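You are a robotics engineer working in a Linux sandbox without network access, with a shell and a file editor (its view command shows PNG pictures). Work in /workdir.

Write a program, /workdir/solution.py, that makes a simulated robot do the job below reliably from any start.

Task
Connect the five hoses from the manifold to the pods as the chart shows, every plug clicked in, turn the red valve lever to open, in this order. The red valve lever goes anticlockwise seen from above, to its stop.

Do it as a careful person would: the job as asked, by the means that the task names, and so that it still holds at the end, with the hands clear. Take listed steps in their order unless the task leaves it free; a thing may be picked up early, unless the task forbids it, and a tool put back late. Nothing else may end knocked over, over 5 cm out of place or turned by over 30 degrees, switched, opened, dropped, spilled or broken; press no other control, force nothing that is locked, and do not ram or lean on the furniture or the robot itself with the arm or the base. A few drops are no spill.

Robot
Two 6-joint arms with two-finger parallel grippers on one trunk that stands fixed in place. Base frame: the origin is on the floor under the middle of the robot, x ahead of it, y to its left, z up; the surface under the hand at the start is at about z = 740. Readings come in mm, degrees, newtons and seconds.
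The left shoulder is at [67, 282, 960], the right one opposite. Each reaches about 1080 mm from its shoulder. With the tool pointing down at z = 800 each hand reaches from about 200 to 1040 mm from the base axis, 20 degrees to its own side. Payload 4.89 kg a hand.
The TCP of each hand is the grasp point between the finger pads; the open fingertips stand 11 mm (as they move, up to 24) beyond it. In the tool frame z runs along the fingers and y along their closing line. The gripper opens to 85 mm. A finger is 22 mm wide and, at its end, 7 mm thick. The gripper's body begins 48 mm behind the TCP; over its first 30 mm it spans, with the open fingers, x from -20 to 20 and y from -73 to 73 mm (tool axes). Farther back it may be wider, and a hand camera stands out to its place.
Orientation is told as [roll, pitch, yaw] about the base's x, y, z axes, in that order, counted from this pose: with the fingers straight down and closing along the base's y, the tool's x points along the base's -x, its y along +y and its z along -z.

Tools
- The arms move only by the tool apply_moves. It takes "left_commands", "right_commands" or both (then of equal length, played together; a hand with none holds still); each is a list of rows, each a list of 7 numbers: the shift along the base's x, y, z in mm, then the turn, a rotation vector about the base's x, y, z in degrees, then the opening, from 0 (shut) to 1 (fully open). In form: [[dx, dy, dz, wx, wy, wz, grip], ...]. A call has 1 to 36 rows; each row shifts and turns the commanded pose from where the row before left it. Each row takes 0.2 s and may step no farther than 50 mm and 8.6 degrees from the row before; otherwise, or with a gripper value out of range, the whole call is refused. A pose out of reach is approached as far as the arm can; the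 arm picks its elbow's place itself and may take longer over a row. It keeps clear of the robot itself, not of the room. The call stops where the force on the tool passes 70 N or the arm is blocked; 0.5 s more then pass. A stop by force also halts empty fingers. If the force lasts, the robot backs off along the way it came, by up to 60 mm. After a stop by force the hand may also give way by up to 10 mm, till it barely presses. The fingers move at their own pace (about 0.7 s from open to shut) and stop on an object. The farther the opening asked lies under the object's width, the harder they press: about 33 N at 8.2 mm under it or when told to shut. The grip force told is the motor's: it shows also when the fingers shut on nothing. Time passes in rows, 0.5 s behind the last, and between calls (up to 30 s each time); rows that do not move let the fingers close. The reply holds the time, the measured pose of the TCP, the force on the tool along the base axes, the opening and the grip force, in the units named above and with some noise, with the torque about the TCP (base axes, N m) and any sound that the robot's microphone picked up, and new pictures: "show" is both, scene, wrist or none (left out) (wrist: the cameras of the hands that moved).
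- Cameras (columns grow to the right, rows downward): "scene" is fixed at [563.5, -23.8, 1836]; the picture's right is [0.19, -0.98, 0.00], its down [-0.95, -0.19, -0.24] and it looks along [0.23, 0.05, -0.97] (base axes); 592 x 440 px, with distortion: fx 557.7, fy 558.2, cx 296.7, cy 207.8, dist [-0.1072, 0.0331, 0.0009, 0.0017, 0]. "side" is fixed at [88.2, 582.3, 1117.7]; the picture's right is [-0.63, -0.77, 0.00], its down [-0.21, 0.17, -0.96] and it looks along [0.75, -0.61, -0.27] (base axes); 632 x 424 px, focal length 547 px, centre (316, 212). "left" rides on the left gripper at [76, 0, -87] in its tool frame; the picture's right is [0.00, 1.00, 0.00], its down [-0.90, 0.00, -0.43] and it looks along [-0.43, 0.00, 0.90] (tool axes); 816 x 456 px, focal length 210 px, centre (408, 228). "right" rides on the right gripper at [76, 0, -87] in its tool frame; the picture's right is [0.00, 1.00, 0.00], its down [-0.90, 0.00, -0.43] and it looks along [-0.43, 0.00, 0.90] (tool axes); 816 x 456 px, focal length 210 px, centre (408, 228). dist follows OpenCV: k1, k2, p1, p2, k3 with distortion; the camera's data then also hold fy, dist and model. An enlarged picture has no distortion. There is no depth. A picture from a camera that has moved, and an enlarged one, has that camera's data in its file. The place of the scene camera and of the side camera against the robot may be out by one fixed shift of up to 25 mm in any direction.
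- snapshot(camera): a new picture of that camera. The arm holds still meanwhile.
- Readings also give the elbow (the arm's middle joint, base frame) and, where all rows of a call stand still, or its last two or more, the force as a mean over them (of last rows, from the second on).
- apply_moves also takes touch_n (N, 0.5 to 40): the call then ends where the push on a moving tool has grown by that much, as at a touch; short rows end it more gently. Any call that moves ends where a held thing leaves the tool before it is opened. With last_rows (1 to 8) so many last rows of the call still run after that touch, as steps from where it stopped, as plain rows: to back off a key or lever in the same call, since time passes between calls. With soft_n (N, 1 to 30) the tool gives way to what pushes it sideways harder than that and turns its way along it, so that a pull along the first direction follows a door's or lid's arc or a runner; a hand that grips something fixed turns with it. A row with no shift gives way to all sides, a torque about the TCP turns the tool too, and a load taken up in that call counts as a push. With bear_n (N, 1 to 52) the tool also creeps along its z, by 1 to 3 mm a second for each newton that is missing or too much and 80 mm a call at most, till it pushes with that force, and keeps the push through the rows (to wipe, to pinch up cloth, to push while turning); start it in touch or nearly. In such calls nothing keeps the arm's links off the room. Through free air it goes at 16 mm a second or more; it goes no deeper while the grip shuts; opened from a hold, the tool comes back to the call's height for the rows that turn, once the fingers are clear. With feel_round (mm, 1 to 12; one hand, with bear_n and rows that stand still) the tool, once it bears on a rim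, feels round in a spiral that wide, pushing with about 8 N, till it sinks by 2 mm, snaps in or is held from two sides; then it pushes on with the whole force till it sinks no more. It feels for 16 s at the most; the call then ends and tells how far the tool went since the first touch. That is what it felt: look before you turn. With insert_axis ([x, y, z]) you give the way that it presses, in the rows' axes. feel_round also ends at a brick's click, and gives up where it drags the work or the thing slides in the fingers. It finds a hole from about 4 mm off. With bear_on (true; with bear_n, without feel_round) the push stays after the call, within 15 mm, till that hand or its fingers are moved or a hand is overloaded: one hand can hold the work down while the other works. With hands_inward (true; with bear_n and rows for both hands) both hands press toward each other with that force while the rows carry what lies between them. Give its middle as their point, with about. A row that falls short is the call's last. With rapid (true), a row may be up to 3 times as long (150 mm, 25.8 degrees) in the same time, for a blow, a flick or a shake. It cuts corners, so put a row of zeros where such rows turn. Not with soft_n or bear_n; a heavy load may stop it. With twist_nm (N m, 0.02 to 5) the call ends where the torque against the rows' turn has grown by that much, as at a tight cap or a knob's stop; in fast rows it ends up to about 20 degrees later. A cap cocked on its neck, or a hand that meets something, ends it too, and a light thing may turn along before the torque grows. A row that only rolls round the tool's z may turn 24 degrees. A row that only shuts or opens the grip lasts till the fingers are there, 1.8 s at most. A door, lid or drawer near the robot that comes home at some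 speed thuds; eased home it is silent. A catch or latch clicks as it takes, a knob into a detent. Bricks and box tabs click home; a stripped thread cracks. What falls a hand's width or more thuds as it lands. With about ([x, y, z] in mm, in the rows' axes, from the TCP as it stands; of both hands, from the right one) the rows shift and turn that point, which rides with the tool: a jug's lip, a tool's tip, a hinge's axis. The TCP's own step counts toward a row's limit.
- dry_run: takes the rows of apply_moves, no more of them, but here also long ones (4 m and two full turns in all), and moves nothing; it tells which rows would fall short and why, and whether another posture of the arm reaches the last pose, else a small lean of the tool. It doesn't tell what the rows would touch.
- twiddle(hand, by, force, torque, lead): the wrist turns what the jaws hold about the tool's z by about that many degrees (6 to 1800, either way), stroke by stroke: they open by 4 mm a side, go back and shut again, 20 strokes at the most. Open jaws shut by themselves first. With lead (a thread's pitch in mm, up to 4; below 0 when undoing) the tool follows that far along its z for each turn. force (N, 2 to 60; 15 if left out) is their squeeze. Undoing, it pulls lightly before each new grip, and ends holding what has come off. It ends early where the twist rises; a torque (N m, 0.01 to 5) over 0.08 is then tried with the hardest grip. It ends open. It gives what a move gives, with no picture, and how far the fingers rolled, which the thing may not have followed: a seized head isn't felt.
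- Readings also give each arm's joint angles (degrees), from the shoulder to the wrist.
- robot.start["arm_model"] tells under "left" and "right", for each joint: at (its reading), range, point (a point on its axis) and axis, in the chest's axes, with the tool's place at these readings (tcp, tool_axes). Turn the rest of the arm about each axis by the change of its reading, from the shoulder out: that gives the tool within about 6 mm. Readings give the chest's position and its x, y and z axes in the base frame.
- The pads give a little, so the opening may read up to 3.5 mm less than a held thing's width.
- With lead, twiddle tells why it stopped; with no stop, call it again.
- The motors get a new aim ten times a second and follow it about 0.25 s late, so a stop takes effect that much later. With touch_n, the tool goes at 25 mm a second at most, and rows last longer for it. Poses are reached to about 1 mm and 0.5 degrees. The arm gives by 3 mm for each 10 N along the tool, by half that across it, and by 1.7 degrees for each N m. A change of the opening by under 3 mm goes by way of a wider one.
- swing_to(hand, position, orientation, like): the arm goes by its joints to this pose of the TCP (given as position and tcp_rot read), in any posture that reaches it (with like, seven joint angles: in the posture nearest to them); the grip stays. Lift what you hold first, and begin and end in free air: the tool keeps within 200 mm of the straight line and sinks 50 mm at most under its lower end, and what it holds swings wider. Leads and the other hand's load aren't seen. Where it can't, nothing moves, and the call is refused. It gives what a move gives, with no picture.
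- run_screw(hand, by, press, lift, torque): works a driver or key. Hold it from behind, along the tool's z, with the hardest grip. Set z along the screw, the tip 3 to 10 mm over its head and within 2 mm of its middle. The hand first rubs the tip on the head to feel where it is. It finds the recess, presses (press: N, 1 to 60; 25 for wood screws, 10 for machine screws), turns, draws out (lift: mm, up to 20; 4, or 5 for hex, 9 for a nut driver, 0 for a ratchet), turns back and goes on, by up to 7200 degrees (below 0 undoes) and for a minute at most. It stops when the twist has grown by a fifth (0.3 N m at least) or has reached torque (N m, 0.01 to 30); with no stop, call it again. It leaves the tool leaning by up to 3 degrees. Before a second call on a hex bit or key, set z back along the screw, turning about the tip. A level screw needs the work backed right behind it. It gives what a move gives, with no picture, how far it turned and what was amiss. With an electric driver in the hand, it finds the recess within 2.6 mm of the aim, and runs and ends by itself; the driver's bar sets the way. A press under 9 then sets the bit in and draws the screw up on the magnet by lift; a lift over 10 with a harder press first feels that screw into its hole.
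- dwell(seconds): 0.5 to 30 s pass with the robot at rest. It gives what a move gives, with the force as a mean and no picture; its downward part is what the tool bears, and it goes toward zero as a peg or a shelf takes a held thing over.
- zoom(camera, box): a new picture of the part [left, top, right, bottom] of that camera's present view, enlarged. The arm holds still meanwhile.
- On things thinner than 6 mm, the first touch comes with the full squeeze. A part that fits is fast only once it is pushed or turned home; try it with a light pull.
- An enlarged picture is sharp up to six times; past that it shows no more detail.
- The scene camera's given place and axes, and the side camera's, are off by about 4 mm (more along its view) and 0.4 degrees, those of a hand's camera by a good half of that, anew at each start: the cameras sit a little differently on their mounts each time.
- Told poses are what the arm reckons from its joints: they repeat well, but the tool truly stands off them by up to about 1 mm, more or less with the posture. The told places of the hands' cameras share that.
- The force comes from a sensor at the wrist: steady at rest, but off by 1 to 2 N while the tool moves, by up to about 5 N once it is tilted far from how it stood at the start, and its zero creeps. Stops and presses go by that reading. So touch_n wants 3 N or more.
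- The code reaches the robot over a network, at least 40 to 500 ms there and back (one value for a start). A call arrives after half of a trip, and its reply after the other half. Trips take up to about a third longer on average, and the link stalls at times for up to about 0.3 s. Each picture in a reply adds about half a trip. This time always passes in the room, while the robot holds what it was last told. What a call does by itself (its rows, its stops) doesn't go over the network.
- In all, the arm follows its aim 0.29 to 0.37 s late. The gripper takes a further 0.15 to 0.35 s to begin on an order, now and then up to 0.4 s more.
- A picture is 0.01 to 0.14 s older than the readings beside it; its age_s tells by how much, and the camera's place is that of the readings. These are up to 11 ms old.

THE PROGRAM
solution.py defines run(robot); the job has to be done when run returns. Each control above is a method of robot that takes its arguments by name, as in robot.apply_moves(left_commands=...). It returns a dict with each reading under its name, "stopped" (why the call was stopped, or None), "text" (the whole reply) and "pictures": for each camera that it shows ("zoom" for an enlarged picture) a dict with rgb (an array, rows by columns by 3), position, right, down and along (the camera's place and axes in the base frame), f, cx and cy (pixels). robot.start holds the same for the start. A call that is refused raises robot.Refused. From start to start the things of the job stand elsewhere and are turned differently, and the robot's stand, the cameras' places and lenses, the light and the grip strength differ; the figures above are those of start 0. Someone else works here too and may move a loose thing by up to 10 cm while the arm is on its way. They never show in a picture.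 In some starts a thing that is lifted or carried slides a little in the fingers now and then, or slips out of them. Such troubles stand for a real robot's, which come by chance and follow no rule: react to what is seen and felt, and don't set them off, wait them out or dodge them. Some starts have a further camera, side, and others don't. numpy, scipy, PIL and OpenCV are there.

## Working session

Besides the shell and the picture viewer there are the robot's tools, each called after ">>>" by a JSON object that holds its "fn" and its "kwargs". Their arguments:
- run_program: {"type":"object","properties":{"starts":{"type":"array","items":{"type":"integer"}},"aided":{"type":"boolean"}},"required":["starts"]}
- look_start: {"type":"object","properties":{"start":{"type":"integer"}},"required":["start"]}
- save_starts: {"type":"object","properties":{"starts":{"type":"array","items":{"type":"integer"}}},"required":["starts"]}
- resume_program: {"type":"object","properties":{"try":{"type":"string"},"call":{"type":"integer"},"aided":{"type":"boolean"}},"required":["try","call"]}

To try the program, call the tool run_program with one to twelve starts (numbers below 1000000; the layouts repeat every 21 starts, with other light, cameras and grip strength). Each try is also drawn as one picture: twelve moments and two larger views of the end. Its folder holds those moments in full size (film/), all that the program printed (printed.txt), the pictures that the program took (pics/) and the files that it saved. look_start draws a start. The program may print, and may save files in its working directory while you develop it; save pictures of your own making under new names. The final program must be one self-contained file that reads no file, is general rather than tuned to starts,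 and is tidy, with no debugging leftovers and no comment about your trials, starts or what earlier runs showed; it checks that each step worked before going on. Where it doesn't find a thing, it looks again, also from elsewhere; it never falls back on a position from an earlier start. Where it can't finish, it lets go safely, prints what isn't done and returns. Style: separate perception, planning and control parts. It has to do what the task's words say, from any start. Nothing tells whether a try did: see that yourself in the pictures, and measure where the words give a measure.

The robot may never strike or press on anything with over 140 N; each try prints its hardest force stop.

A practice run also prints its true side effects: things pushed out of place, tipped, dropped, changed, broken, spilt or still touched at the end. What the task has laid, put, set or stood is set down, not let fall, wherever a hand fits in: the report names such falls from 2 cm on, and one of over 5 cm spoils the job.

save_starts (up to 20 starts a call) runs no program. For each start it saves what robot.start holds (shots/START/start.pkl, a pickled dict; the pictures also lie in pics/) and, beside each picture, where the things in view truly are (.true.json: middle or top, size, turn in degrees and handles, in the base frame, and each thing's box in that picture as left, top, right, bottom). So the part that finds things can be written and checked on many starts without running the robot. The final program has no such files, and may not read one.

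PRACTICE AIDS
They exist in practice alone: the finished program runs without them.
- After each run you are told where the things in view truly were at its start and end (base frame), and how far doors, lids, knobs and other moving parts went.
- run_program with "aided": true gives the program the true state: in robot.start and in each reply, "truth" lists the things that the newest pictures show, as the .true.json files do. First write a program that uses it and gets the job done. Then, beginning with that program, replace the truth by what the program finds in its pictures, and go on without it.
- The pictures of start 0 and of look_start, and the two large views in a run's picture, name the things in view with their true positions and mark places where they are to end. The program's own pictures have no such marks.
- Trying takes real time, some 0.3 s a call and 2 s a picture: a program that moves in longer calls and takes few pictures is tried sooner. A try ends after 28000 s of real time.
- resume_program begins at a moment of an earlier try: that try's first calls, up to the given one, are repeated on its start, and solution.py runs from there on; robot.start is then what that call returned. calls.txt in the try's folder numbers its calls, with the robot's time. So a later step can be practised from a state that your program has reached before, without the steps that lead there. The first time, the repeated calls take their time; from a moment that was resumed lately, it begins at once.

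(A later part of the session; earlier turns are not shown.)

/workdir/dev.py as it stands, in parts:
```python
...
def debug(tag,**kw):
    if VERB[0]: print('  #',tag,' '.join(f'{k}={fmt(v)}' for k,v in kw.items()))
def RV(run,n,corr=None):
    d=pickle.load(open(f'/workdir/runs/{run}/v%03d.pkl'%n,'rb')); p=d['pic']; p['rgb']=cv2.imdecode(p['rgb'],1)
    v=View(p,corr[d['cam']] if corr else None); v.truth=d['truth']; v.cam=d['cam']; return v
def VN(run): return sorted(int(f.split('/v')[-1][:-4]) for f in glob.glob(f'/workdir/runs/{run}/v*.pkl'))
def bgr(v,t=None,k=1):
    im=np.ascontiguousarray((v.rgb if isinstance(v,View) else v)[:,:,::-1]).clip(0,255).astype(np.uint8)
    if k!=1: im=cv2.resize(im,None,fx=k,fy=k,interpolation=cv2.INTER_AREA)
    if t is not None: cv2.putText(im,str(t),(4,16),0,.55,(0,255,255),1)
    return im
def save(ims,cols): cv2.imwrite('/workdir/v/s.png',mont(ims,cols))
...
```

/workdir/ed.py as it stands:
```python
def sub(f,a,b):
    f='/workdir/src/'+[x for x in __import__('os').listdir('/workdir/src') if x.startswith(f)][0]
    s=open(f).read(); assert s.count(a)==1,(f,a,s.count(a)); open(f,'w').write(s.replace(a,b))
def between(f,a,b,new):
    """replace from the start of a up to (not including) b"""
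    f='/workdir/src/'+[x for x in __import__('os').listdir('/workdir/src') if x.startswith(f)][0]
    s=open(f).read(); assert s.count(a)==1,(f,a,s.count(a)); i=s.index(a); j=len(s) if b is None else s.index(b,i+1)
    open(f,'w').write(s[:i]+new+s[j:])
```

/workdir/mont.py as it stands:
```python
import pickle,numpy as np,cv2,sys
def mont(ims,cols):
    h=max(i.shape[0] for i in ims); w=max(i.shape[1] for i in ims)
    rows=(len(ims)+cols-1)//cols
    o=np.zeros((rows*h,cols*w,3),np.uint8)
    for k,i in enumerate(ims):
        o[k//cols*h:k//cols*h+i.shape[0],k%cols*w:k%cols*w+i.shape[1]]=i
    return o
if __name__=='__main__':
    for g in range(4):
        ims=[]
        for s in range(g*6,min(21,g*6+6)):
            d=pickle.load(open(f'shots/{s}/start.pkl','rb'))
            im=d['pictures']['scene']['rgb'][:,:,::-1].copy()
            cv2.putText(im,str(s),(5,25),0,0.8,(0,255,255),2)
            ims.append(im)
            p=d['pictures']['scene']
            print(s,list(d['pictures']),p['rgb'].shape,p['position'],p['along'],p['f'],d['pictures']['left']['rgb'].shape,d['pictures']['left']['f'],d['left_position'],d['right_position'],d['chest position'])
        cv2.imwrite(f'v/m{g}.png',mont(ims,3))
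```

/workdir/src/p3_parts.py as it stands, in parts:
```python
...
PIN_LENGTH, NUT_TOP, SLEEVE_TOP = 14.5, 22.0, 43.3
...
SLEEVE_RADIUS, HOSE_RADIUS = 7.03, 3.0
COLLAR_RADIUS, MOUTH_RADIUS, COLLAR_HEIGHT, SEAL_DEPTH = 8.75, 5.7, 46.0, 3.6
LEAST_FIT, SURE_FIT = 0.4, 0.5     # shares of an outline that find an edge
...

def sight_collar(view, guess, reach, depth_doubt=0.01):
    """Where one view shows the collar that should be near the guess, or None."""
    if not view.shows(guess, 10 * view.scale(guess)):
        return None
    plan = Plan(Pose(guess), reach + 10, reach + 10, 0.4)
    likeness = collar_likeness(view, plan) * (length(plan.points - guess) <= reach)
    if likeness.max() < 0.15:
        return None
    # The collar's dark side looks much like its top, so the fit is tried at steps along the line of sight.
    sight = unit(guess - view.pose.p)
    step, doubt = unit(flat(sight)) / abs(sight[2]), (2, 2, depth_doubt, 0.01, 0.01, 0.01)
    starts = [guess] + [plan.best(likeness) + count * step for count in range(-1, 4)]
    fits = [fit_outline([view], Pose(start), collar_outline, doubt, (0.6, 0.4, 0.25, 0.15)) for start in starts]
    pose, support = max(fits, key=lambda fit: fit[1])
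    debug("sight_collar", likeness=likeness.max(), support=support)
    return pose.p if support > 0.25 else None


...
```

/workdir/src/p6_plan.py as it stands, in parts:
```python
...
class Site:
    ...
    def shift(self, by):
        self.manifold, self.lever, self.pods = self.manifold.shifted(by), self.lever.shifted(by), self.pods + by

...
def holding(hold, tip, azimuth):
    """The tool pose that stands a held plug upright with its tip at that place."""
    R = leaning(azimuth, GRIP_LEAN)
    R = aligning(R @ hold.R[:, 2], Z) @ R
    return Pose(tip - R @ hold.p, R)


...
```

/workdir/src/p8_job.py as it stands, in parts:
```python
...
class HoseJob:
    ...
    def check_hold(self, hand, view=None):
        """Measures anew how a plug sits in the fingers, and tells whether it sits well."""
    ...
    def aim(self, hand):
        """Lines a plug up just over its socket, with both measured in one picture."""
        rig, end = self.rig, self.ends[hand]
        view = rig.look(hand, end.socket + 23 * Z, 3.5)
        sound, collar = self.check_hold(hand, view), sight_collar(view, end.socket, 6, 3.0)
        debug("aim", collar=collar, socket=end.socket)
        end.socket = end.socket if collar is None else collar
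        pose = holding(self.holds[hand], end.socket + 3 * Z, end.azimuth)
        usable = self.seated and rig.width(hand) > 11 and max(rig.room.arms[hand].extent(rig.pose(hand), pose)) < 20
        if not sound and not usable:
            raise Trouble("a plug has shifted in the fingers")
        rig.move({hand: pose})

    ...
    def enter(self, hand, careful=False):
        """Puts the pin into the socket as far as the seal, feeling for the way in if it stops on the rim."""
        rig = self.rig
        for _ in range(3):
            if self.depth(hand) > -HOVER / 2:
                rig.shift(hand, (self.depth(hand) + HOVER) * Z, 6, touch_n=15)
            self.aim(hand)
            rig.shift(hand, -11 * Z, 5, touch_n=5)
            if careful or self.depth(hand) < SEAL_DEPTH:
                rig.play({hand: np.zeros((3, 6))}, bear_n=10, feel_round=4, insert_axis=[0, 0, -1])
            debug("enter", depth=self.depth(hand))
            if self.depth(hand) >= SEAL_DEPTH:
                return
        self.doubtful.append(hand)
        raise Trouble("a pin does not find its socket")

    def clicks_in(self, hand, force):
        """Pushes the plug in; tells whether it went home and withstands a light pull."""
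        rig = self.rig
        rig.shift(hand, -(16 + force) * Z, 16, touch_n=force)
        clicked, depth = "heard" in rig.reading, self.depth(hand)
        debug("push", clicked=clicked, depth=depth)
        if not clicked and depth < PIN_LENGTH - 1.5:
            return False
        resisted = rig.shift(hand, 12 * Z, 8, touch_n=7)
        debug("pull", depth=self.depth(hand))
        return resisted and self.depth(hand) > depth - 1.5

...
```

```bash
cd /workdir && cat src/p6_plan.py
```

```text
# ======================================================================================
# Planning: viewpoints, grips, hand-overs and the ways to the sockets and round the valve
# ======================================================================================

GRIP_LEAN = 36.0                            # between the fingers and a plug, to let its hose pass
GRIP_POINT = np.array([1.0, 0.0, 19.0])     # the middle of a held sleeve, in the tool frame
PLUG_OPENING, STANDOFF = 36.0, 48.0
HOSE_LENGTH, HOVER = 320.0, 10.0
LAYING_HEIGHT = 60.0
LEVER_REACH, VALVE_TRAVEL = 60.0, 90.0


@dataclass
class Link:
    """One line of the chart: a hose and its two sockets."""
    colour: str
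    port: int
    inlet: int


@dataclass
class Site:
    """Where the fixed things stand. Each arm has its own reckoning of the sockets (ports first)."""
    manifold: Pose
    sockets: dict
    pods: np.ndarray
    lever: Pose             # on the pivot, with x along the grip as it was found

    def shift(self, by):
        self.manifold, self.lever, self.pods = self.manifold.shifted(by), self.lever.shifted(by), self.pods + by

    def beside(self, hand, x, out, z=TABLE_Z):
        """A place beside the pods, on that hand's side."""
        return np.array([x, self.manifold.p[1] + SIDE[hand] * out, z])

    def nearer_hand(self, place):
        return "left" if place[1] > self.manifold.p[1] else "right"

    def is_aloft(self, plug):
        """Whether a plug neither lies on the table nor stands in a socket."""
        return plug.p[2] > TABLE_Z + 30 and length(self.sockets["left"] - plug(PIN_LENGTH * Z)).min() > 12

    def valve_boxes(self):
        pivot = self.manifold.inverse()(self.lever.p)[1]
        return [Box(self.manifold, (-15, pivot - 66, 0), (15, pivot + 66, LEVER_HEIGHT + 3), ("yellow", "white")),
                Box(self.lever, (0, -10, -8), (76, 10, 2), ("red",))]

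    def boxes(self):
        pods, inlets = (self.manifold.inverse()(places) for places in (self.pods, self.sockets["left"][5:]))
        both = flat(np.vstack([pods, inlets]))
        spans = [(both.min(0) - (45, 45, 0), both.max(0) + (45, 45, 11)),
                 ((-19, -130, 0), (19, 130, COLLAR_HEIGHT), ("blue", "white")),
                 ((-12, -146, 0), (12, 146, 6), ("white",))]
        spans += [(flat(pod) - (24, 24, 0), pod + (24, 24, 0), ("white",)) for pod in pods]
        spans += [(flat(inlet) - (20, 12, 0), inlet + (13, 12, 0), ("white",)) for inlet in inlets]
        return [Box(self.manifold, *span) for span in spans] + self.valve_boxes()


def lay_out(ports, inlets, pods, grip):
    """The site from the places of the sockets and the pods, and the line of the lever's grip."""
    manifold = facing_robot([*ports.mean(0)[:2], TABLE_Z], ports[0] - ports[-1])
    middle, along = grip
    pivot = middle + along * ((manifold.p - middle) @ manifold.R[:, 0]) / (along @ manifold.R[:, 0])
    sockets = {hand: np.vstack([ports, inlets]) for hand in HANDS}
    return Site(manifold, sockets, pods, Pose(pivot, turn(Z, azimuth_of(middle - pivot))))


def chart_box(foot, width):
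    sheet, half = foot @ Pose(R=turn(Y, CHART_LEAN)), width / 2 + 4
    return Box(sheet, (-4, -half, 0), (30, half, CHART_HEIGHT + 5), COLOURS)


def tube(*points, radius=HOSE_RADIUS):
    """Spheres along straight pieces."""
    line = np.vstack([segment(a, b, int(length(b - a) / 8) + 1)[0] for a, b in zip(points, points[1:])])
    return np.c_[line, np.full(len(line), radius)]


def arch(a, b):
    """Spheres along a hose that is plugged into two sockets."""
    boot = (SLEEVE_TOP + 6 - PIN_LENGTH) * Z
    height = np.sqrt(max(2 * (HOSE_LENGTH / np.pi) ** 2 - length(b - a) ** 2 / 4, 0))
    angles = np.linspace(0, np.pi, 15)[:, None]
    return tube(a, *((a + b) / 2 + boot + (a - b) / 2 * np.cos(angles) + height * Z * np.sin(angles)), b)


def working_order(links):
    """From the middle port outwards, so that a hand at the manifold can always lean to a free side."""
    return sorted(links, key=lambda link: abs(link.port - 2))


def viewpoint(camera, target, azimuth, lean, distance):
    """The tool pose that shows the target clear of the fingers."""
    R = leaning(azimuth, lean)
    return Pose(target - R @ (camera.p + distance * Z), R)


def parking(hand):
    return Pose([520, SIDE[hand] * 430, TABLE_Z + 360], TOOL_DOWN)


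def grasping(plug, azimuth):
    """The tool pose that has the plug's sleeve between its fingertips."""
    R = aligning(Z, plug.R[:, 2]) @ leaning(azimuth, GRIP_LEAN)
    return Pose(plug(SLEEVE_MIDDLE * Z) - R @ GRIP_POINT, R)


def ideal_hold():
    """A well held plug in the tool frame."""
    return grasping(Pose(), 180).inverse()


def holding(hold, tip, azimuth):
    """The tool pose that stands a held plug upright with its tip at that place."""
    R = leaning(azimuth, GRIP_LEAN)
    R = aligning(R @ hold.R[:, 2], Z) @ R
    return Pose(tip - R @ hold.p, R)


def hold_is_sound(hold):
    """Whether a plug sits in the fingers so that it can be pushed home."""
    sleeve = hold(np.arange(NUT_TOP, SLEEVE_TOP)[:, None] * Z)
    on_pads = (np.abs(sleeve[:, 0]) < PAD_HALF_WIDTH) & (sleeve[:, 2] < FINGERTIP)
    return on_pads.sum() >= 10 and abs(angle_between(hold.R[:, 2], -Z) - GRIP_LEAN + 2) < 12


def marked(plug, outward):
    """The plug with its x axis towards the outside of the hose's curve."""
    y = unit(np.cross(plug.R[:, 2], outward))
    return Pose(plug.p, np.stack([np.cross(y, plug.R[:, 2]), y, plug.R[:, 2]], 1))


def backed_off(pose, distance):
    return pose @ Pose([0, 0, -distance])


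@dataclass
class End:
    """One hand's share of a link."""
    socket: np.ndarray
    azimuth: float          # where its wrist leans to
    outward: float          # the azimuth from the other socket to this one

    def approach(self, hold):
        """The tool's stops on the way down to the socket, from over the hoses that are in already."""
        lean = heading(self.azimuth)
        offsets = 190 * Z + 50 * lean - 60 * X, 70 * Z + 35 * lean, HOVER * Z
        return [holding(hold, self.socket + offset, self.azimuth) for offset in offsets]

    def twist(self, hold):
        """By how much the hose will be wrung when a plug that is held so stands in the socket."""
        return wrap(azimuth_of((holding(hold, self.socket, self.azimuth) @ hold).R[:, 0]) - self.outward)


def share_out(site, room, link, giver):
    """Which hand plugs in which end of a hose, and how it leans to do so."""
    choices = []
    for hand, aside, front in itertools.product(HANDS, (90, 105, 120, 135), (180, 165, 150)):
        other = OTHER[hand]
        port, inlet = site.sockets[hand][link.port], site.sockets[other][link.inlet]
        ends = {hand: End(port, SIDE[hand] * aside, azimuth_of(port - inlet)),
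                other: End(inlet, SIDE[other] * front, azimuth_of(inlet - port))}
        cost = (aside - 90) / 60 + (180 - front) / 20 + 0.6 * (hand == giver)
        for stop in zip(*(ends[h].approach(ideal_hold()) for h in HANDS)):
            poses = dict(zip(HANDS, stop))
            cost += sum(room.arms[h].strain(poses[h]) + ramp(room.hose_clearance(h, poses[h], 20), 5, -35) * 4
                        for h in HANDS)
            cost += 50 * ramp(room.clearance(poses, dict.fromkeys(HANDS, 20)), 10, -5)
        choices.append((cost, ends))
    cost, ends = min(choices, key=lambda choice: choice[0])
    debug("share_out", cost=cost, ends={h: (e.socket, e.azimuth) for h, e in ends.items()})
    if cost > 50:
        raise NoWay("the hands cannot reach both sockets")
    return ends


def tube_grips(hose, room, hand, shunned):
    """Yields ways to pick up a lying hose, those near its bend first: (pose, opening)."""
    arm, choices = room.arms[hand], []
    for (opening, spare), toll in zip(hose.spare.items(), (0, 0.8, 2.5)):
        cost = length(hose.points - hose.bend) / 20 + toll + 1.5 * ramp(spare, 5, 2) + 8 * ramp(spare, 2, 0.5)
        cost = cost + sum(4 * (length(flat(hose.points - place)) < 15) for place in shunned)
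        choices += [(cost[i], i, opening) for i in range(len(cost))]
    for leeway, (_, i, opening) in itertools.product((5, -20), sorted(choices)):
        ways = []
        for flip in (0, 180):
            pose = Pose(hose.points[i] + (FINGERTIP - HOSE_RADIUS) * Z, leaning(azimuth_of(hose.tangents[i]) + flip, 0))
            path = [pose.shifted(height * Z) for height in (4, 40, 90)]
            if all(room.clearance({hand: stop}, {hand: opening}) > 2.5
                   and room.hose_clearance(hand, stop, opening) > leeway for stop in path):
                ways.append((arm.strain(path[-1]) + abs(arm.attitude(pose)[3]) / 180, flip, pose))
        if ways:
            yield min(ways)[2], opening


def raising(site, room, now, hand, hose):
    """Stops that stand a pinched hose up on its plugs, so that what lies on it slides off, and then lift it."""
    pick, legs, openings = now[hand], hose.legs(), dict.fromkeys(HANDS, PLUG_OPENING)
    under_valve = any(box.distance(hose.points + 40 * Z).min() < 10 for box in site.valve_boxes())
    drag = 60 * legs * under_valve + 8 * Z
    start, tips = pick.shifted(drag), hose.ends + SLEEVE_MIDDLE * legs + drag
    for angle in (72, 54, 36, 0):
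        tilts = [turn(np.cross(Z, legs), part * angle) for part in (1 / 3, 2 / 3, 1)]
        stops = [start] * under_valve + [Pose(tips + R @ (start.p - tips), R @ start.R) for R in tilts if angle]
        last = (stops or [start])[-1]
        for back in (0, 60, 120):
            way = stops + [Pose([last.p[0] - back, last.p[1], max(tips[2] + 290, last.p[2] + 60)], last.R)]
            if way_is_free(room, [now] + [{**now, hand: stop} for stop in way], openings, [hand], (0, -10)):
                return way
    return [pick.shifted(90 * Z), pick.shifted(290 * Z - 60 * X)]


def plug_grasps(room, poses, hand, plugs, end, aside=0, first=True):
    """Ways for a hand to take a hanging plug, the easiest and least twisting first.

    Each is (cost, plug, azimuth of the wrist). With aside, the hand comes from that much farther round.
    Once the first plug is held upright, its hose must not fall over backwards nor onto the hand.
    """
    choices, openings = [], {hand: PLUG_OPENING, OTHER[hand]: 2 * SLEEVE_RADIUS}
    for plug, azimuth in itertools.product(plugs, SIDE[hand] * np.arange(30, 231, 10.0)):
        grasp, twist = grasping(plug, azimuth), wrap(azimuth - azimuth_of(plug.R[:, 0]) - end.azimuth + end.outward)
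        cost = ((abs(twist) - aside) / 45) ** 2 + 6 * ramp(angle_between(grasp.R[:, 2], -Z), 24, 8)
        cost += 8 * ramp(plug.R[2, 0], 0.35, 0.6) * (len(plugs) > 1)
        cost += 6 * ramp(abs(wrap(azimuth - azimuth_of(plug.R @ (-0.4, 0, -1)))), 70, 30) * first
        hoses = room.arches + [tube(other.p, other(90 * Z), radius=SLEEVE_RADIUS) for other in plugs if other is not plug]
        for pose in (grasp, backed_off(grasp, STANDOFF)):
            clearance = room.clearance({**poses, hand: pose}, openings, [hand])
            if clearance < 3:
                break
            shape = room.arms[hand].spheres(pose, PLUG_OPENING)
            cost += room.arms[hand].strain(pose) + 2 * ramp(clearance, 25, 3)
            cost += sum(6 * ramp(gap(shape, hose), 10, -10) for hose in hoses)
        else:
            choices.append((cost, plug, azimuth))
    return sorted(choices, key=lambda choice: choice[0])


def swivels(room, pose, taker, plugs, *wishes):
    """Motions about the vertical, the best first, that turn a hanging hose so that a plug is easy to take."""
    holder, pivot, choices = OTHER[taker], np.mean([plug.p for plug in plugs], 0), []
    for yaw in (0, -30, 30, -60, 60, -90, 90):
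        motion = Pose(pivot, turn(Z, yaw)) @ Pose(-pivot)
        poses = {holder: motion @ pose}
        if yaw and room.clearance(poses, {holder: PLUG_OPENING}) < 20:
            continue
        for cost, *_ in plug_grasps(room, poses, taker, [motion @ plug for plug in plugs], *wishes)[:1]:
            choices.append((cost + (0.7 + abs(yaw) / 100 + room.arms[holder].strain(poses[holder])) * bool(yaw), motion))
    debug("swivels", costs={round(azimuth_of(m.R[:, 0])): c for c, m in choices})
    return [motion for _, motion in sorted(choices, key=lambda choice: choice[0])]


def offerings(site, room, giver, pick, hose, end):
    """Poses, the best first, in which to hold up a picked hose for the other hand."""
    legs, choices = unit(hose.ends - hose.bend), []
    across = np.cross(Z, legs)
    for x, out, azimuth in itertools.product((730, 670), (300, 230), (85, 145)):
        yaw = turn(Z, SIDE[giver] * azimuth - azimuth_of(legs))
        pose = Pose(site.beside(giver, x, out, TABLE_Z + 380), yaw @ turn(across, 78) @ pick.R)
        middle = pose(FINGERTIP * Z) + yaw @ turn(across, 90) @ flat(hose.ends - pick.p) - SLEEVE_MIDDLE * Z
        plugs = [marked(Pose(middle + 50 * way), way) for way in (yaw @ across, -yaw @ across)]
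        grasps = plug_grasps(room, {giver: pose}, OTHER[giver], plugs, end)
        cost = room.arms[giver].strain(pose) + (730 - x) / 200 + (300 - out) / 200 + (grasps[0][0] if grasps else 99)
        choices.append((cost, pose))
    debug("offerings", costs=[c[0] for c in choices])
    return [pose for _, pose in sorted(choices, key=lambda choice: choice[0])]


def dangling(held):
    """Where the free plug may be expected when the other is held upright."""
    outward = -unit(flat(held.R[:, 0]))
    return marked(Pose(held.p + 75 * outward - 105 * Z, aligning(Z, Z + 0.22 * outward)), outward)


def presentings(site, room, side, holder, hold, ends):
    """Poses, the best first, in which one hand holds its plug and the other waits to take the second."""
    taker, choices = OTHER[holder], []
    ahead = 35 * heading(ends[holder].outward)
    for out, x, height, yaw in itertools.product((300, 230, 160, 90), (760, 700), (250, 310), range(-90, 91, 30)):
        pose = holding(hold, site.beside(side, x, out, TABLE_Z + height) + ahead, ends[holder].azimuth + yaw)
        plug = dangling(pose @ hold)
        grasp = grasping(plug, azimuth_of(plug.R[:, 0]) + ends[taker].azimuth - ends[taker].outward)
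        cost = (300 - out) / 100 + (760 - x) / 150 + height / 200 + abs(yaw) / 100
        for poses in ({holder: pose, taker: backed_off(grasp, distance)} for distance in (0, 130)):
            cost += 10 * ramp(room.clearance(poses, dict.fromkeys(HANDS, PLUG_OPENING)), 25, -20)
            cost += sum(min(room.arms[h].strain(poses[h]), 20)
                        + 3 * ramp(room.hose_clearance(h, poses[h], PLUG_OPENING), 40, 0) for h in HANDS)
        choices += [(cost, poses), (cost + 3, {holder: pose, taker: parking(taker)})]
    return [poses for _, poses in sorted(choices, key=lambda choice: choice[0])]


def carrying_route(room, now, arrival, openings):
    """Stops for both hands: first up and apart, then together to the arrival."""
    away = flat(np.mean([now[hand].p - arrival[hand].p for hand in HANDS], 0))
    for margin, share, part, lift in itertools.product((12, -5), (1, 0.5, 0), (0.5, 0.25, 1), (0, 60)):
        first = {h: room.arms[h].between(now[h], arrival[h].shifted(share * away), [part])[0] for h in HANDS}
        first = {hand: pose.shifted((arrival[hand].p[2] + lift - pose.p[2]) * Z) for hand, pose in first.items()}
        margins = (min(margin, *(room.clearance(poses, openings) - 2 for poses in (now, arrival))),
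                   min(30, *(room.hose_clearance(hand, now[hand], openings[hand]) - 3 for hand in HANDS)))
        if way_is_free(room, [now, first, arrival], openings, HANDS, margins):
            return [first, arrival]
    raise NoWay("no free way to the sockets")


def layings(site, room, hand, pose, side):
    """Yields ways (lists of stops) to let a hanging hose down on the table, drawing it towards the robot."""
    for where, out, R in itertools.product((side, OTHER[side]), (330, 420, 270), (pose.R, leaning(180, GRIP_LEAN))):
        way = [Pose(site.beside(where, x, out, TABLE_Z + height), R)
               for x, height in ((860, 340), (840, 200), (740, FINGERTIP + LAYING_HEIGHT))]
        if all(room.clearance({hand: stop}, {hand: PLUG_OPENING}) > 5 for stop in way):
            yield way


def lever_pose(lever, angle, azimuth):
    """The tool pose with the shut fingertips level with the lever's grip, that far round from it."""
    R = leaning(azimuth, 12)
    return Pose(lever(LEVER_REACH * heading(angle) - 13 * Z) - R @ (FINGERTIP * Z), R)
```

```bash
cd /workdir && python3 - <<'EOF'
from ed import *
sub('p8','''        sound, collar = self.check_hold(hand, view), sight_collar(view, end.socket, 6, 3.0)
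        debug("aim", collar=collar, socket=end.socket)
        end.socket = end.socket if collar is None else collar
        pose = holding(self.holds[hand], end.socket + 3 * Z, end.azimuth)
''','''        sound, collar = self.check_hold(hand, view), sight_collar(view, end.socket, 5)
        debug("aim", collar=collar, socket=end.socket)
        mouth = end.socket if collar is None else (end.socket + collar) / 2
        pose = holding(self.holds[hand], mouth + 4 * Z, end.azimuth)
''')
sub('p8','''            rig.shift(hand, -11 * Z, 5, touch_n=5)
''','''            rig.shift(hand, -11.5 * Z, 5, touch_n=5)
''')
sub('p8','depth < PIN_LENGTH - 1.5','depth < PIN_LENGTH - 2.5')
sub('p3','8.75, 5.7, 46.0, 3.6','8.75, 5.7, 46.0, 2.6')
sub('p3','def sight_collar(view, guess, reach, depth_doubt=0.01):','def sight_collar(view, guess, reach):')
sub('p3','(2, 2, depth_doubt, 0.01, 0.01, 0.01)','(2, 2, 0.01, 0.01, 0.01, 0.01)')
EOF
cat ev.sh; cat cl.sh; grep -n "red hose" runs/032_start98/printed.txt | head -40; grep -n "TROUBLE\|# pick\|# find_hose\|# step" runs/032_start98/log.txt | cut -c1-200 | tail -75 | head -50
```

```text
#!/bin/bash
# ev.sh RUN FROMLINE TOLINE : events only, with call numbers
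awk -v a=$2 -v b=$3 '/^[0-9]+ /{c=$1} NR>=a&&NR<=b&&(/# (pick|spot_plugs|close_in|TROUBLE|step|enter|push|aim)/||/heard/||/== [pbd]/){ if(/heard/){sub(/.*heard/,"heard")}; print c,$0}' /workdir/runs/$1/log.txt | sed -e 's/  *# //' -e 's/near=[^]]*\] //' -e 's/ doubtful=\[\]//' -e 's/ giver=None//' -e 's/\([0-9]\{2,\}\)\.[0-9]*/\1/g' -e 's/  */ /g' -e 's/TROUBLE what=/!/' | cut -c1-${4:-130}
#!/bin/bash
# cl.sh RUN FROMCALL NLINES [width] : compact log without vision detail
sed -n "/^$2 /,\$p" /workdir/runs/$1/log.txt | grep -v 'search_plugs\|measure_plug\|== trouble' | sed -e "s/ apply {'[a-z]*_commands': \([0-9]*\)/ {\1/" -e "s/, 'right_commands': [0-9]*//" -e "s/zoom {'camera': '\([a-z]\).*/z\1/" -e 's/, /,/g' -e 's/: the force on the tool changed by.*/ touch/' -e 's/ F\[[^]]*\]\( w[0-9.]*\)\/[0-9.]*/\1/g' | head -$3 | cut -c1-${4:-170}
2:red hose: a plug did not sit well in the fingers
3:red hose: a plug was lost from view
4:red hose: a plug was lost from view
5:red hose: none of the poses can be reached
6:red hose: none of the poses can be reached
7:red hose: none of the poses can be reached
8:red hose: the fingers did not get the tube
9:red hose: the hose is no longer where it was seen
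10:red hose: the hose is no longer where it was seen
11:red hose: the hose is no longer where it was seen
12:red hose: the hose is no longer where it was seen
13:red hose: the hose is no longer where it was seen
14:red hose: the hose is no longer where it was seen
15:red hose: the hose is no longer where it was seen
16:red hose: the hose is no longer where it was seen
17:red hose: the hose is no longer where it was seen
18:red hose: the hose is no longer where it was seen
19:red hose: the hose is no longer where it was seen
20:red hose: the hose is no longer where it was seen
21:red hose: the hose is no longer where it was seen
22:red hose: the hose is no longer where it was seen
23:red hose: the hose is no longer where it was seen
24:red hose: the hose is no longer where it was seen
25:red hose: the hose is no longer where it was seen
28:Not done: red hose, valve.
1067:  # step twists={} doubtful=[] giver=None
1076:  # find_hose points=188 sure=55 plugs=2 z=[743.  771.  827.6 845. ]
1077:  # pick pose=[ 745.1 -332.4  776. ]^[ 0.  0. -1.] bend=[ 808.18 -317.32  759.  ] ends=[ 722.27 -348.3   759.  ] opening=24.00
1080:  # TROUBLE what=the hose is no longer where it was seen
1082:  # step twists={} doubtful=[] giver=None
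1091:  # find_hose points=191 sure=88 plugs=2 z=[743. 771. 795. 807.]
1092:  # pick pose=[ 703.4 -336.3  796. ]^[ 0.  0. -1.] bend=[ 739.4 -386.5  743. ] ends=[ 679.96 -314.08  769.  ] opening=24.00
1095:  # TROUBLE what=the hose is no longer where it was seen
1097:  # step twists={} doubtful=[] giver=None
1106:  # find_hose points=181 sure=106 plugs=2 z=[753. 785. 835. 847.]
1107:  # pick pose=[ 683.7 -287.8  830. ]^[ 0.  0. -1.] bend=[ 657.13 -293.19  843.  ] ends=[ 725.75 -266.72  785.  ] opening=24.00
1110:  # TROUBLE what=the hose is no longer where it was seen
1112:  # step twists={} doubtful=[] giver=None
1121:  # find_hose points=185 sure=49 plugs=2 z=[743. 813. 869. 871.]
1122:  # pick pose=[ 723.4 -284.5  852. ]^[ 0.  0. -1.] bend=[ 687.82 -254.4   789.  ] ends=[ 755.47 -304.66  829.  ] opening=17.00
1125:  # TROUBLE what=the hose is no longer where it was seen
1127:  # step twists={} doubtful=[] giver=None
1136:  # find_hose points=186 sure=40 plugs=2 z=[743. 813. 861. 869.]
1137:  # pick pose=[ 768.8 -303.6  782. ]^[ 0.  0. -1.] bend=[ 780.43 -278.68  743.  ] ends=[ 743.48 -371.07  817.  ] opening=13.00
1140:  # TROUBLE what=the hose is no longer where it was seen
1142:  # step twists={} doubtful=[] giver=None
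1151:  # find_hose points=181 sure=91 plugs=2 z=[743. 781. 805. 815.]
1152:  # pick pose=[ 704.9 -360.4  808. ]^[ 0.  0. -1.] bend=[ 754.24 -400.98  743.  ] ends=[ 676.96 -348.86  781.  ] opening=24.00
1155:  # TROUBLE what=the hose is no longer where it was seen
1157:  # step twists={} doubtful=[] giver=None
1166:  # find_hose points=181 sure=25 plugs=2 z=[743. 779. 851. 911.]
1167:  # pick pose=[ 659.3 -328.2  872. ]^[ 0.  0. -1.] bend=[ 673.31 -348.03  877.  ] ends=[ 707.72 -288.73  773.  ] opening=24.00
1170:  # TROUBLE what=the hose is no longer where it was seen
1172:  # step twists={} doubtful=[] giver=None
1181:  # find_hose points=183 sure=52 plugs=2 z=[743. 819. 857. 867.]
1182:  # pick pose=[ 746.5 -295.5  844. ]^[ 0.  0. -1.] bend=[ 710.68 -254.26  779.  ] ends=[ 774.92 -312.08  821.  ] opening=24.00
1185:  # TROUBLE what=the hose is no longer where it was seen
1187:  # step twists={} doubtful=[] giver=None
1196:  # find_hose points=184 sure=55 plugs=2 z=[743. 787. 841. 843.]
1197:  # pick pose=[ 817.6 -325.4  764. ]^[ 0.  0. -1.] bend=[ 802.5  -305.89  743.  ] ends=[ 746.65 -380.88  827.  ] opening=17.00
1200:  # TROUBLE what=the hose is no longer where it was seen
1202:  # step twists={} doubtful=[] giver=None
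1211:  # find_hose points=180 sure=138 plugs=2 z=[743. 791. 805. 809.]
1212:  # pick pose=[ 731.9 -423.2  764. ]^[ 0.  0. -1.] bend=[ 757.72 -419.03  743.  ] ends=[ 692.61 -348.63  797.  ] opening=24.00
1215:  # TROUBLE what=the hose is no longer where it was seen
1217:  # step twists={} doubtful=[] giver=None
1226:  # find_hose points=188 sure=32 plugs=2 z=[743.  765.  825.6 831. ]
1227:  # pick pose=[ 754.5 -319.4  788. ]^[ 0.  0. -1.] bend=[ 692.29 -376.54  823.  ] ends=[ 726.23 -305.62  775.  ] opening=24.00
1230:  # TROUBLE what=the hose is no longer where it was seen
1232:  # step twists={} doubtful=[] giver=None
1241:  # find_hose points=198 sure=41 plugs=2 z=[773. 809. 873. 917.]
1242:  # pick pose=[ 749.5 -300.2  840. ]^[ 0.  0. -1.] bend=[ 701.35 -296.84  809.  ] ends=[ 782.15 -298.54  801.  ] opening=24.00
1245:  # TROUBLE what=the hose is no longer where it was seen
1247:  # step twists={} doubtful=[] giver=None
1256:  # find_hose points=191 sure=12 plugs=2 z=[743. 797. 873. 885.]
```

```bash
cd /workdir && python3 - <<'EOF'
from dev import *
run='032_start98'
ns=[n for n in VN(run) if n>=405][:16]
print(ns)
save([bgr(RV(run,n),n,0.45) for n in ns],4)
EOF
```

```text
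[410, 412, 414, 416, 418, 426, 428, 430, 432, 434, 436, 438, 440, 442, 444, 446]
```

View /workdir/v/s.png

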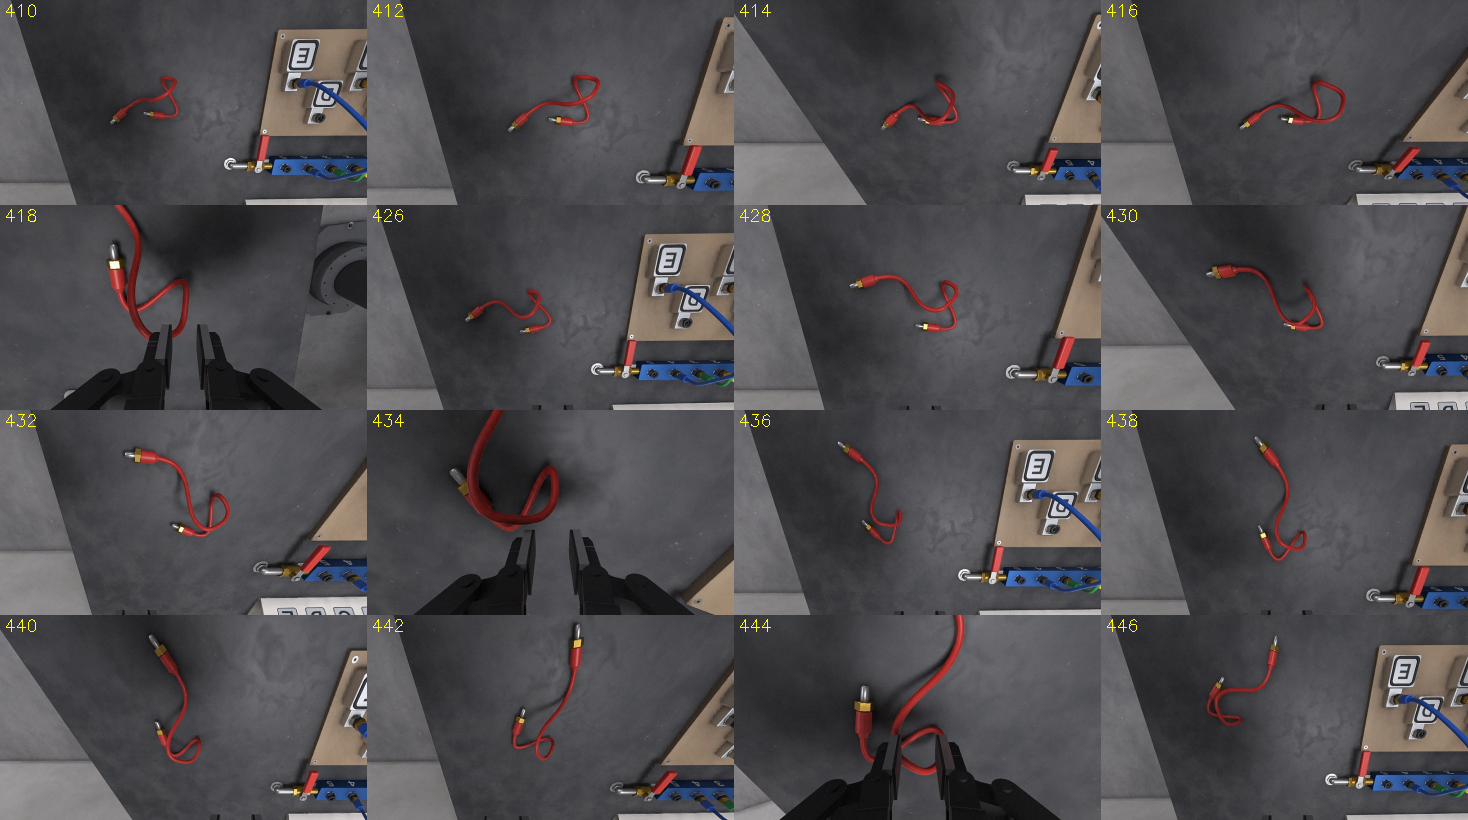

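```bash
cd /workdir && grep -n "# pick" runs/032_start98/log.txt | head -5 | cut -c1-160; ./ev.sh 032_start98 700 1066 150
```

```text
247:  # pick pose=[ 811.2 -216.2  764. ]^[ 0.  0. -1.] bend=[ 810.77 -216.66  743.  ] ends=[ 658.11 -183.93  743.  ] opening=24.00
486:  # pick pose=[946.6 476.6 764. ]^[ 0.  0. -1.] bend=[946.97 476.23 743.  ] ends=[788.45 431.42 749.  ] opening=24.00
603:  # pick pose=[834.6 363.6 764. ]^[ 0.  0. -1.] bend=[834.17 363.41 743.  ] ends=[668.79 351.75 743.  ] opening=24.00
710:  # pick pose=[ 933.8 -174.8  764. ]^[ 0.  0. -1.] bend=[ 969.9  -161.77  743.  ] ends=[ 817.66 -150.91  743.  ] opening=24.00
892:  # pick pose=[ 700.9 -279.1  764. ]^[ 0.  0. -1.] bend=[ 703.62 -282.71  743.  ] ends=[ 814.86 -206.91  743.  ] opening=24.00
299pick pose=[ 933 -174 764 ]^[ 0. 0. -1.] bend=[ 969 -161 743 ] ends=[ 817 -150 743 ] opening=24
308 == picked_red
308step twists={} giver=right
312spot_plugs plugs=[[ 732 -179 937]^[0.61 0.33 0.72], [ 672 -192 995]^[0.74 0.36 0.57]]
313close_in azimuth=110 twist=40
319step twists={left:33}
324spot_plugs plugs=[[ 793 -188 990]^[0.01 0. 1. ], [ 740 -242 854]^[0.15 0.17 0.97]]
325close_in azimuth=-160 twist=-5.50
335!a plug did not sit well in the fingers
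335step twists={left:4.33}
340spot_plugs plugs=[[ 733 -188 989]^[ 0. -0. 1.], [ 661 -208 848]^[0.21 0.07 0.98]]
341close_in azimuth=-130 twist=54
344!a plug was lost from view
344step twists={left:4.46}
349spot_plugs plugs=[[ 793 -189 990]^[-0.01 0. 1. ], [ 781 -235 821]^[0.03 0.17 0.99]]
350close_in azimuth=-60 twist=64
353!a plug was lost from view
360step twists={}
370pick pose=[ 700 -279 764 ]^[ 0. 0. -1.] bend=[ 703 -282 743 ] ends=[ 814 -206 743 ] opening=24
382 == picked_red
382step twists={} giver=right
388spot_plugs plugs=[[ 738 -122 950]^[ 0.21 -0.61 0.76]]
388!none of the poses can be reached
388step twists={} giver=right
394spot_plugs plugs=[[ 738 -122 951 ]^[ 0.21 -0.61 0.76]]
394!none of the poses can be reached
394step twists={} giver=right
401spot_plugs plugs=[[ 738 -122 950]^[ 0.21 -0.61 0.76]]
401!none of the poses can be reached
408step twists={}
416pick pose=[ 719 -268 804 ]^[ 0. 0. -1.] bend=[ 727 -259 807 ] ends=[ 783 -335 751 ] opening=17
424!the fingers did not get the tube
424step twists={}
432pick pose=[ 788 -262 774 ]^[ 0. 0. -1.] bend=[ 789 -259 755 ] ends=[ 776 -350 775 ] opening=24
434!the hose is no longer where it was seen
```

```bash
cd /workdir && python3 - <<'EOF'
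from dev import *
run='032_start98'
ns=[n for n in VN(run) if 290<=n<=390]
print(ns)
ns=[295,301,310,321,323,326,337,339,342,346,348,351,366,372,384,387]
ns=[n for n in ns if n in VN(run)]
save([bgr(RV(run,n),n,0.45) for n in ns],4)
EOF
```

```text
[291, 293, 295, 297, 299, 301, 310, 311, 312, 314, 317, 320, 323, 324, 326, 327, 329, 330, 331, 336, 339, 340, 342, 344, 345, 348, 349, 351, 353, 364, 366, 368, 370, 372, 384, 385, 386, 388, 390]
```

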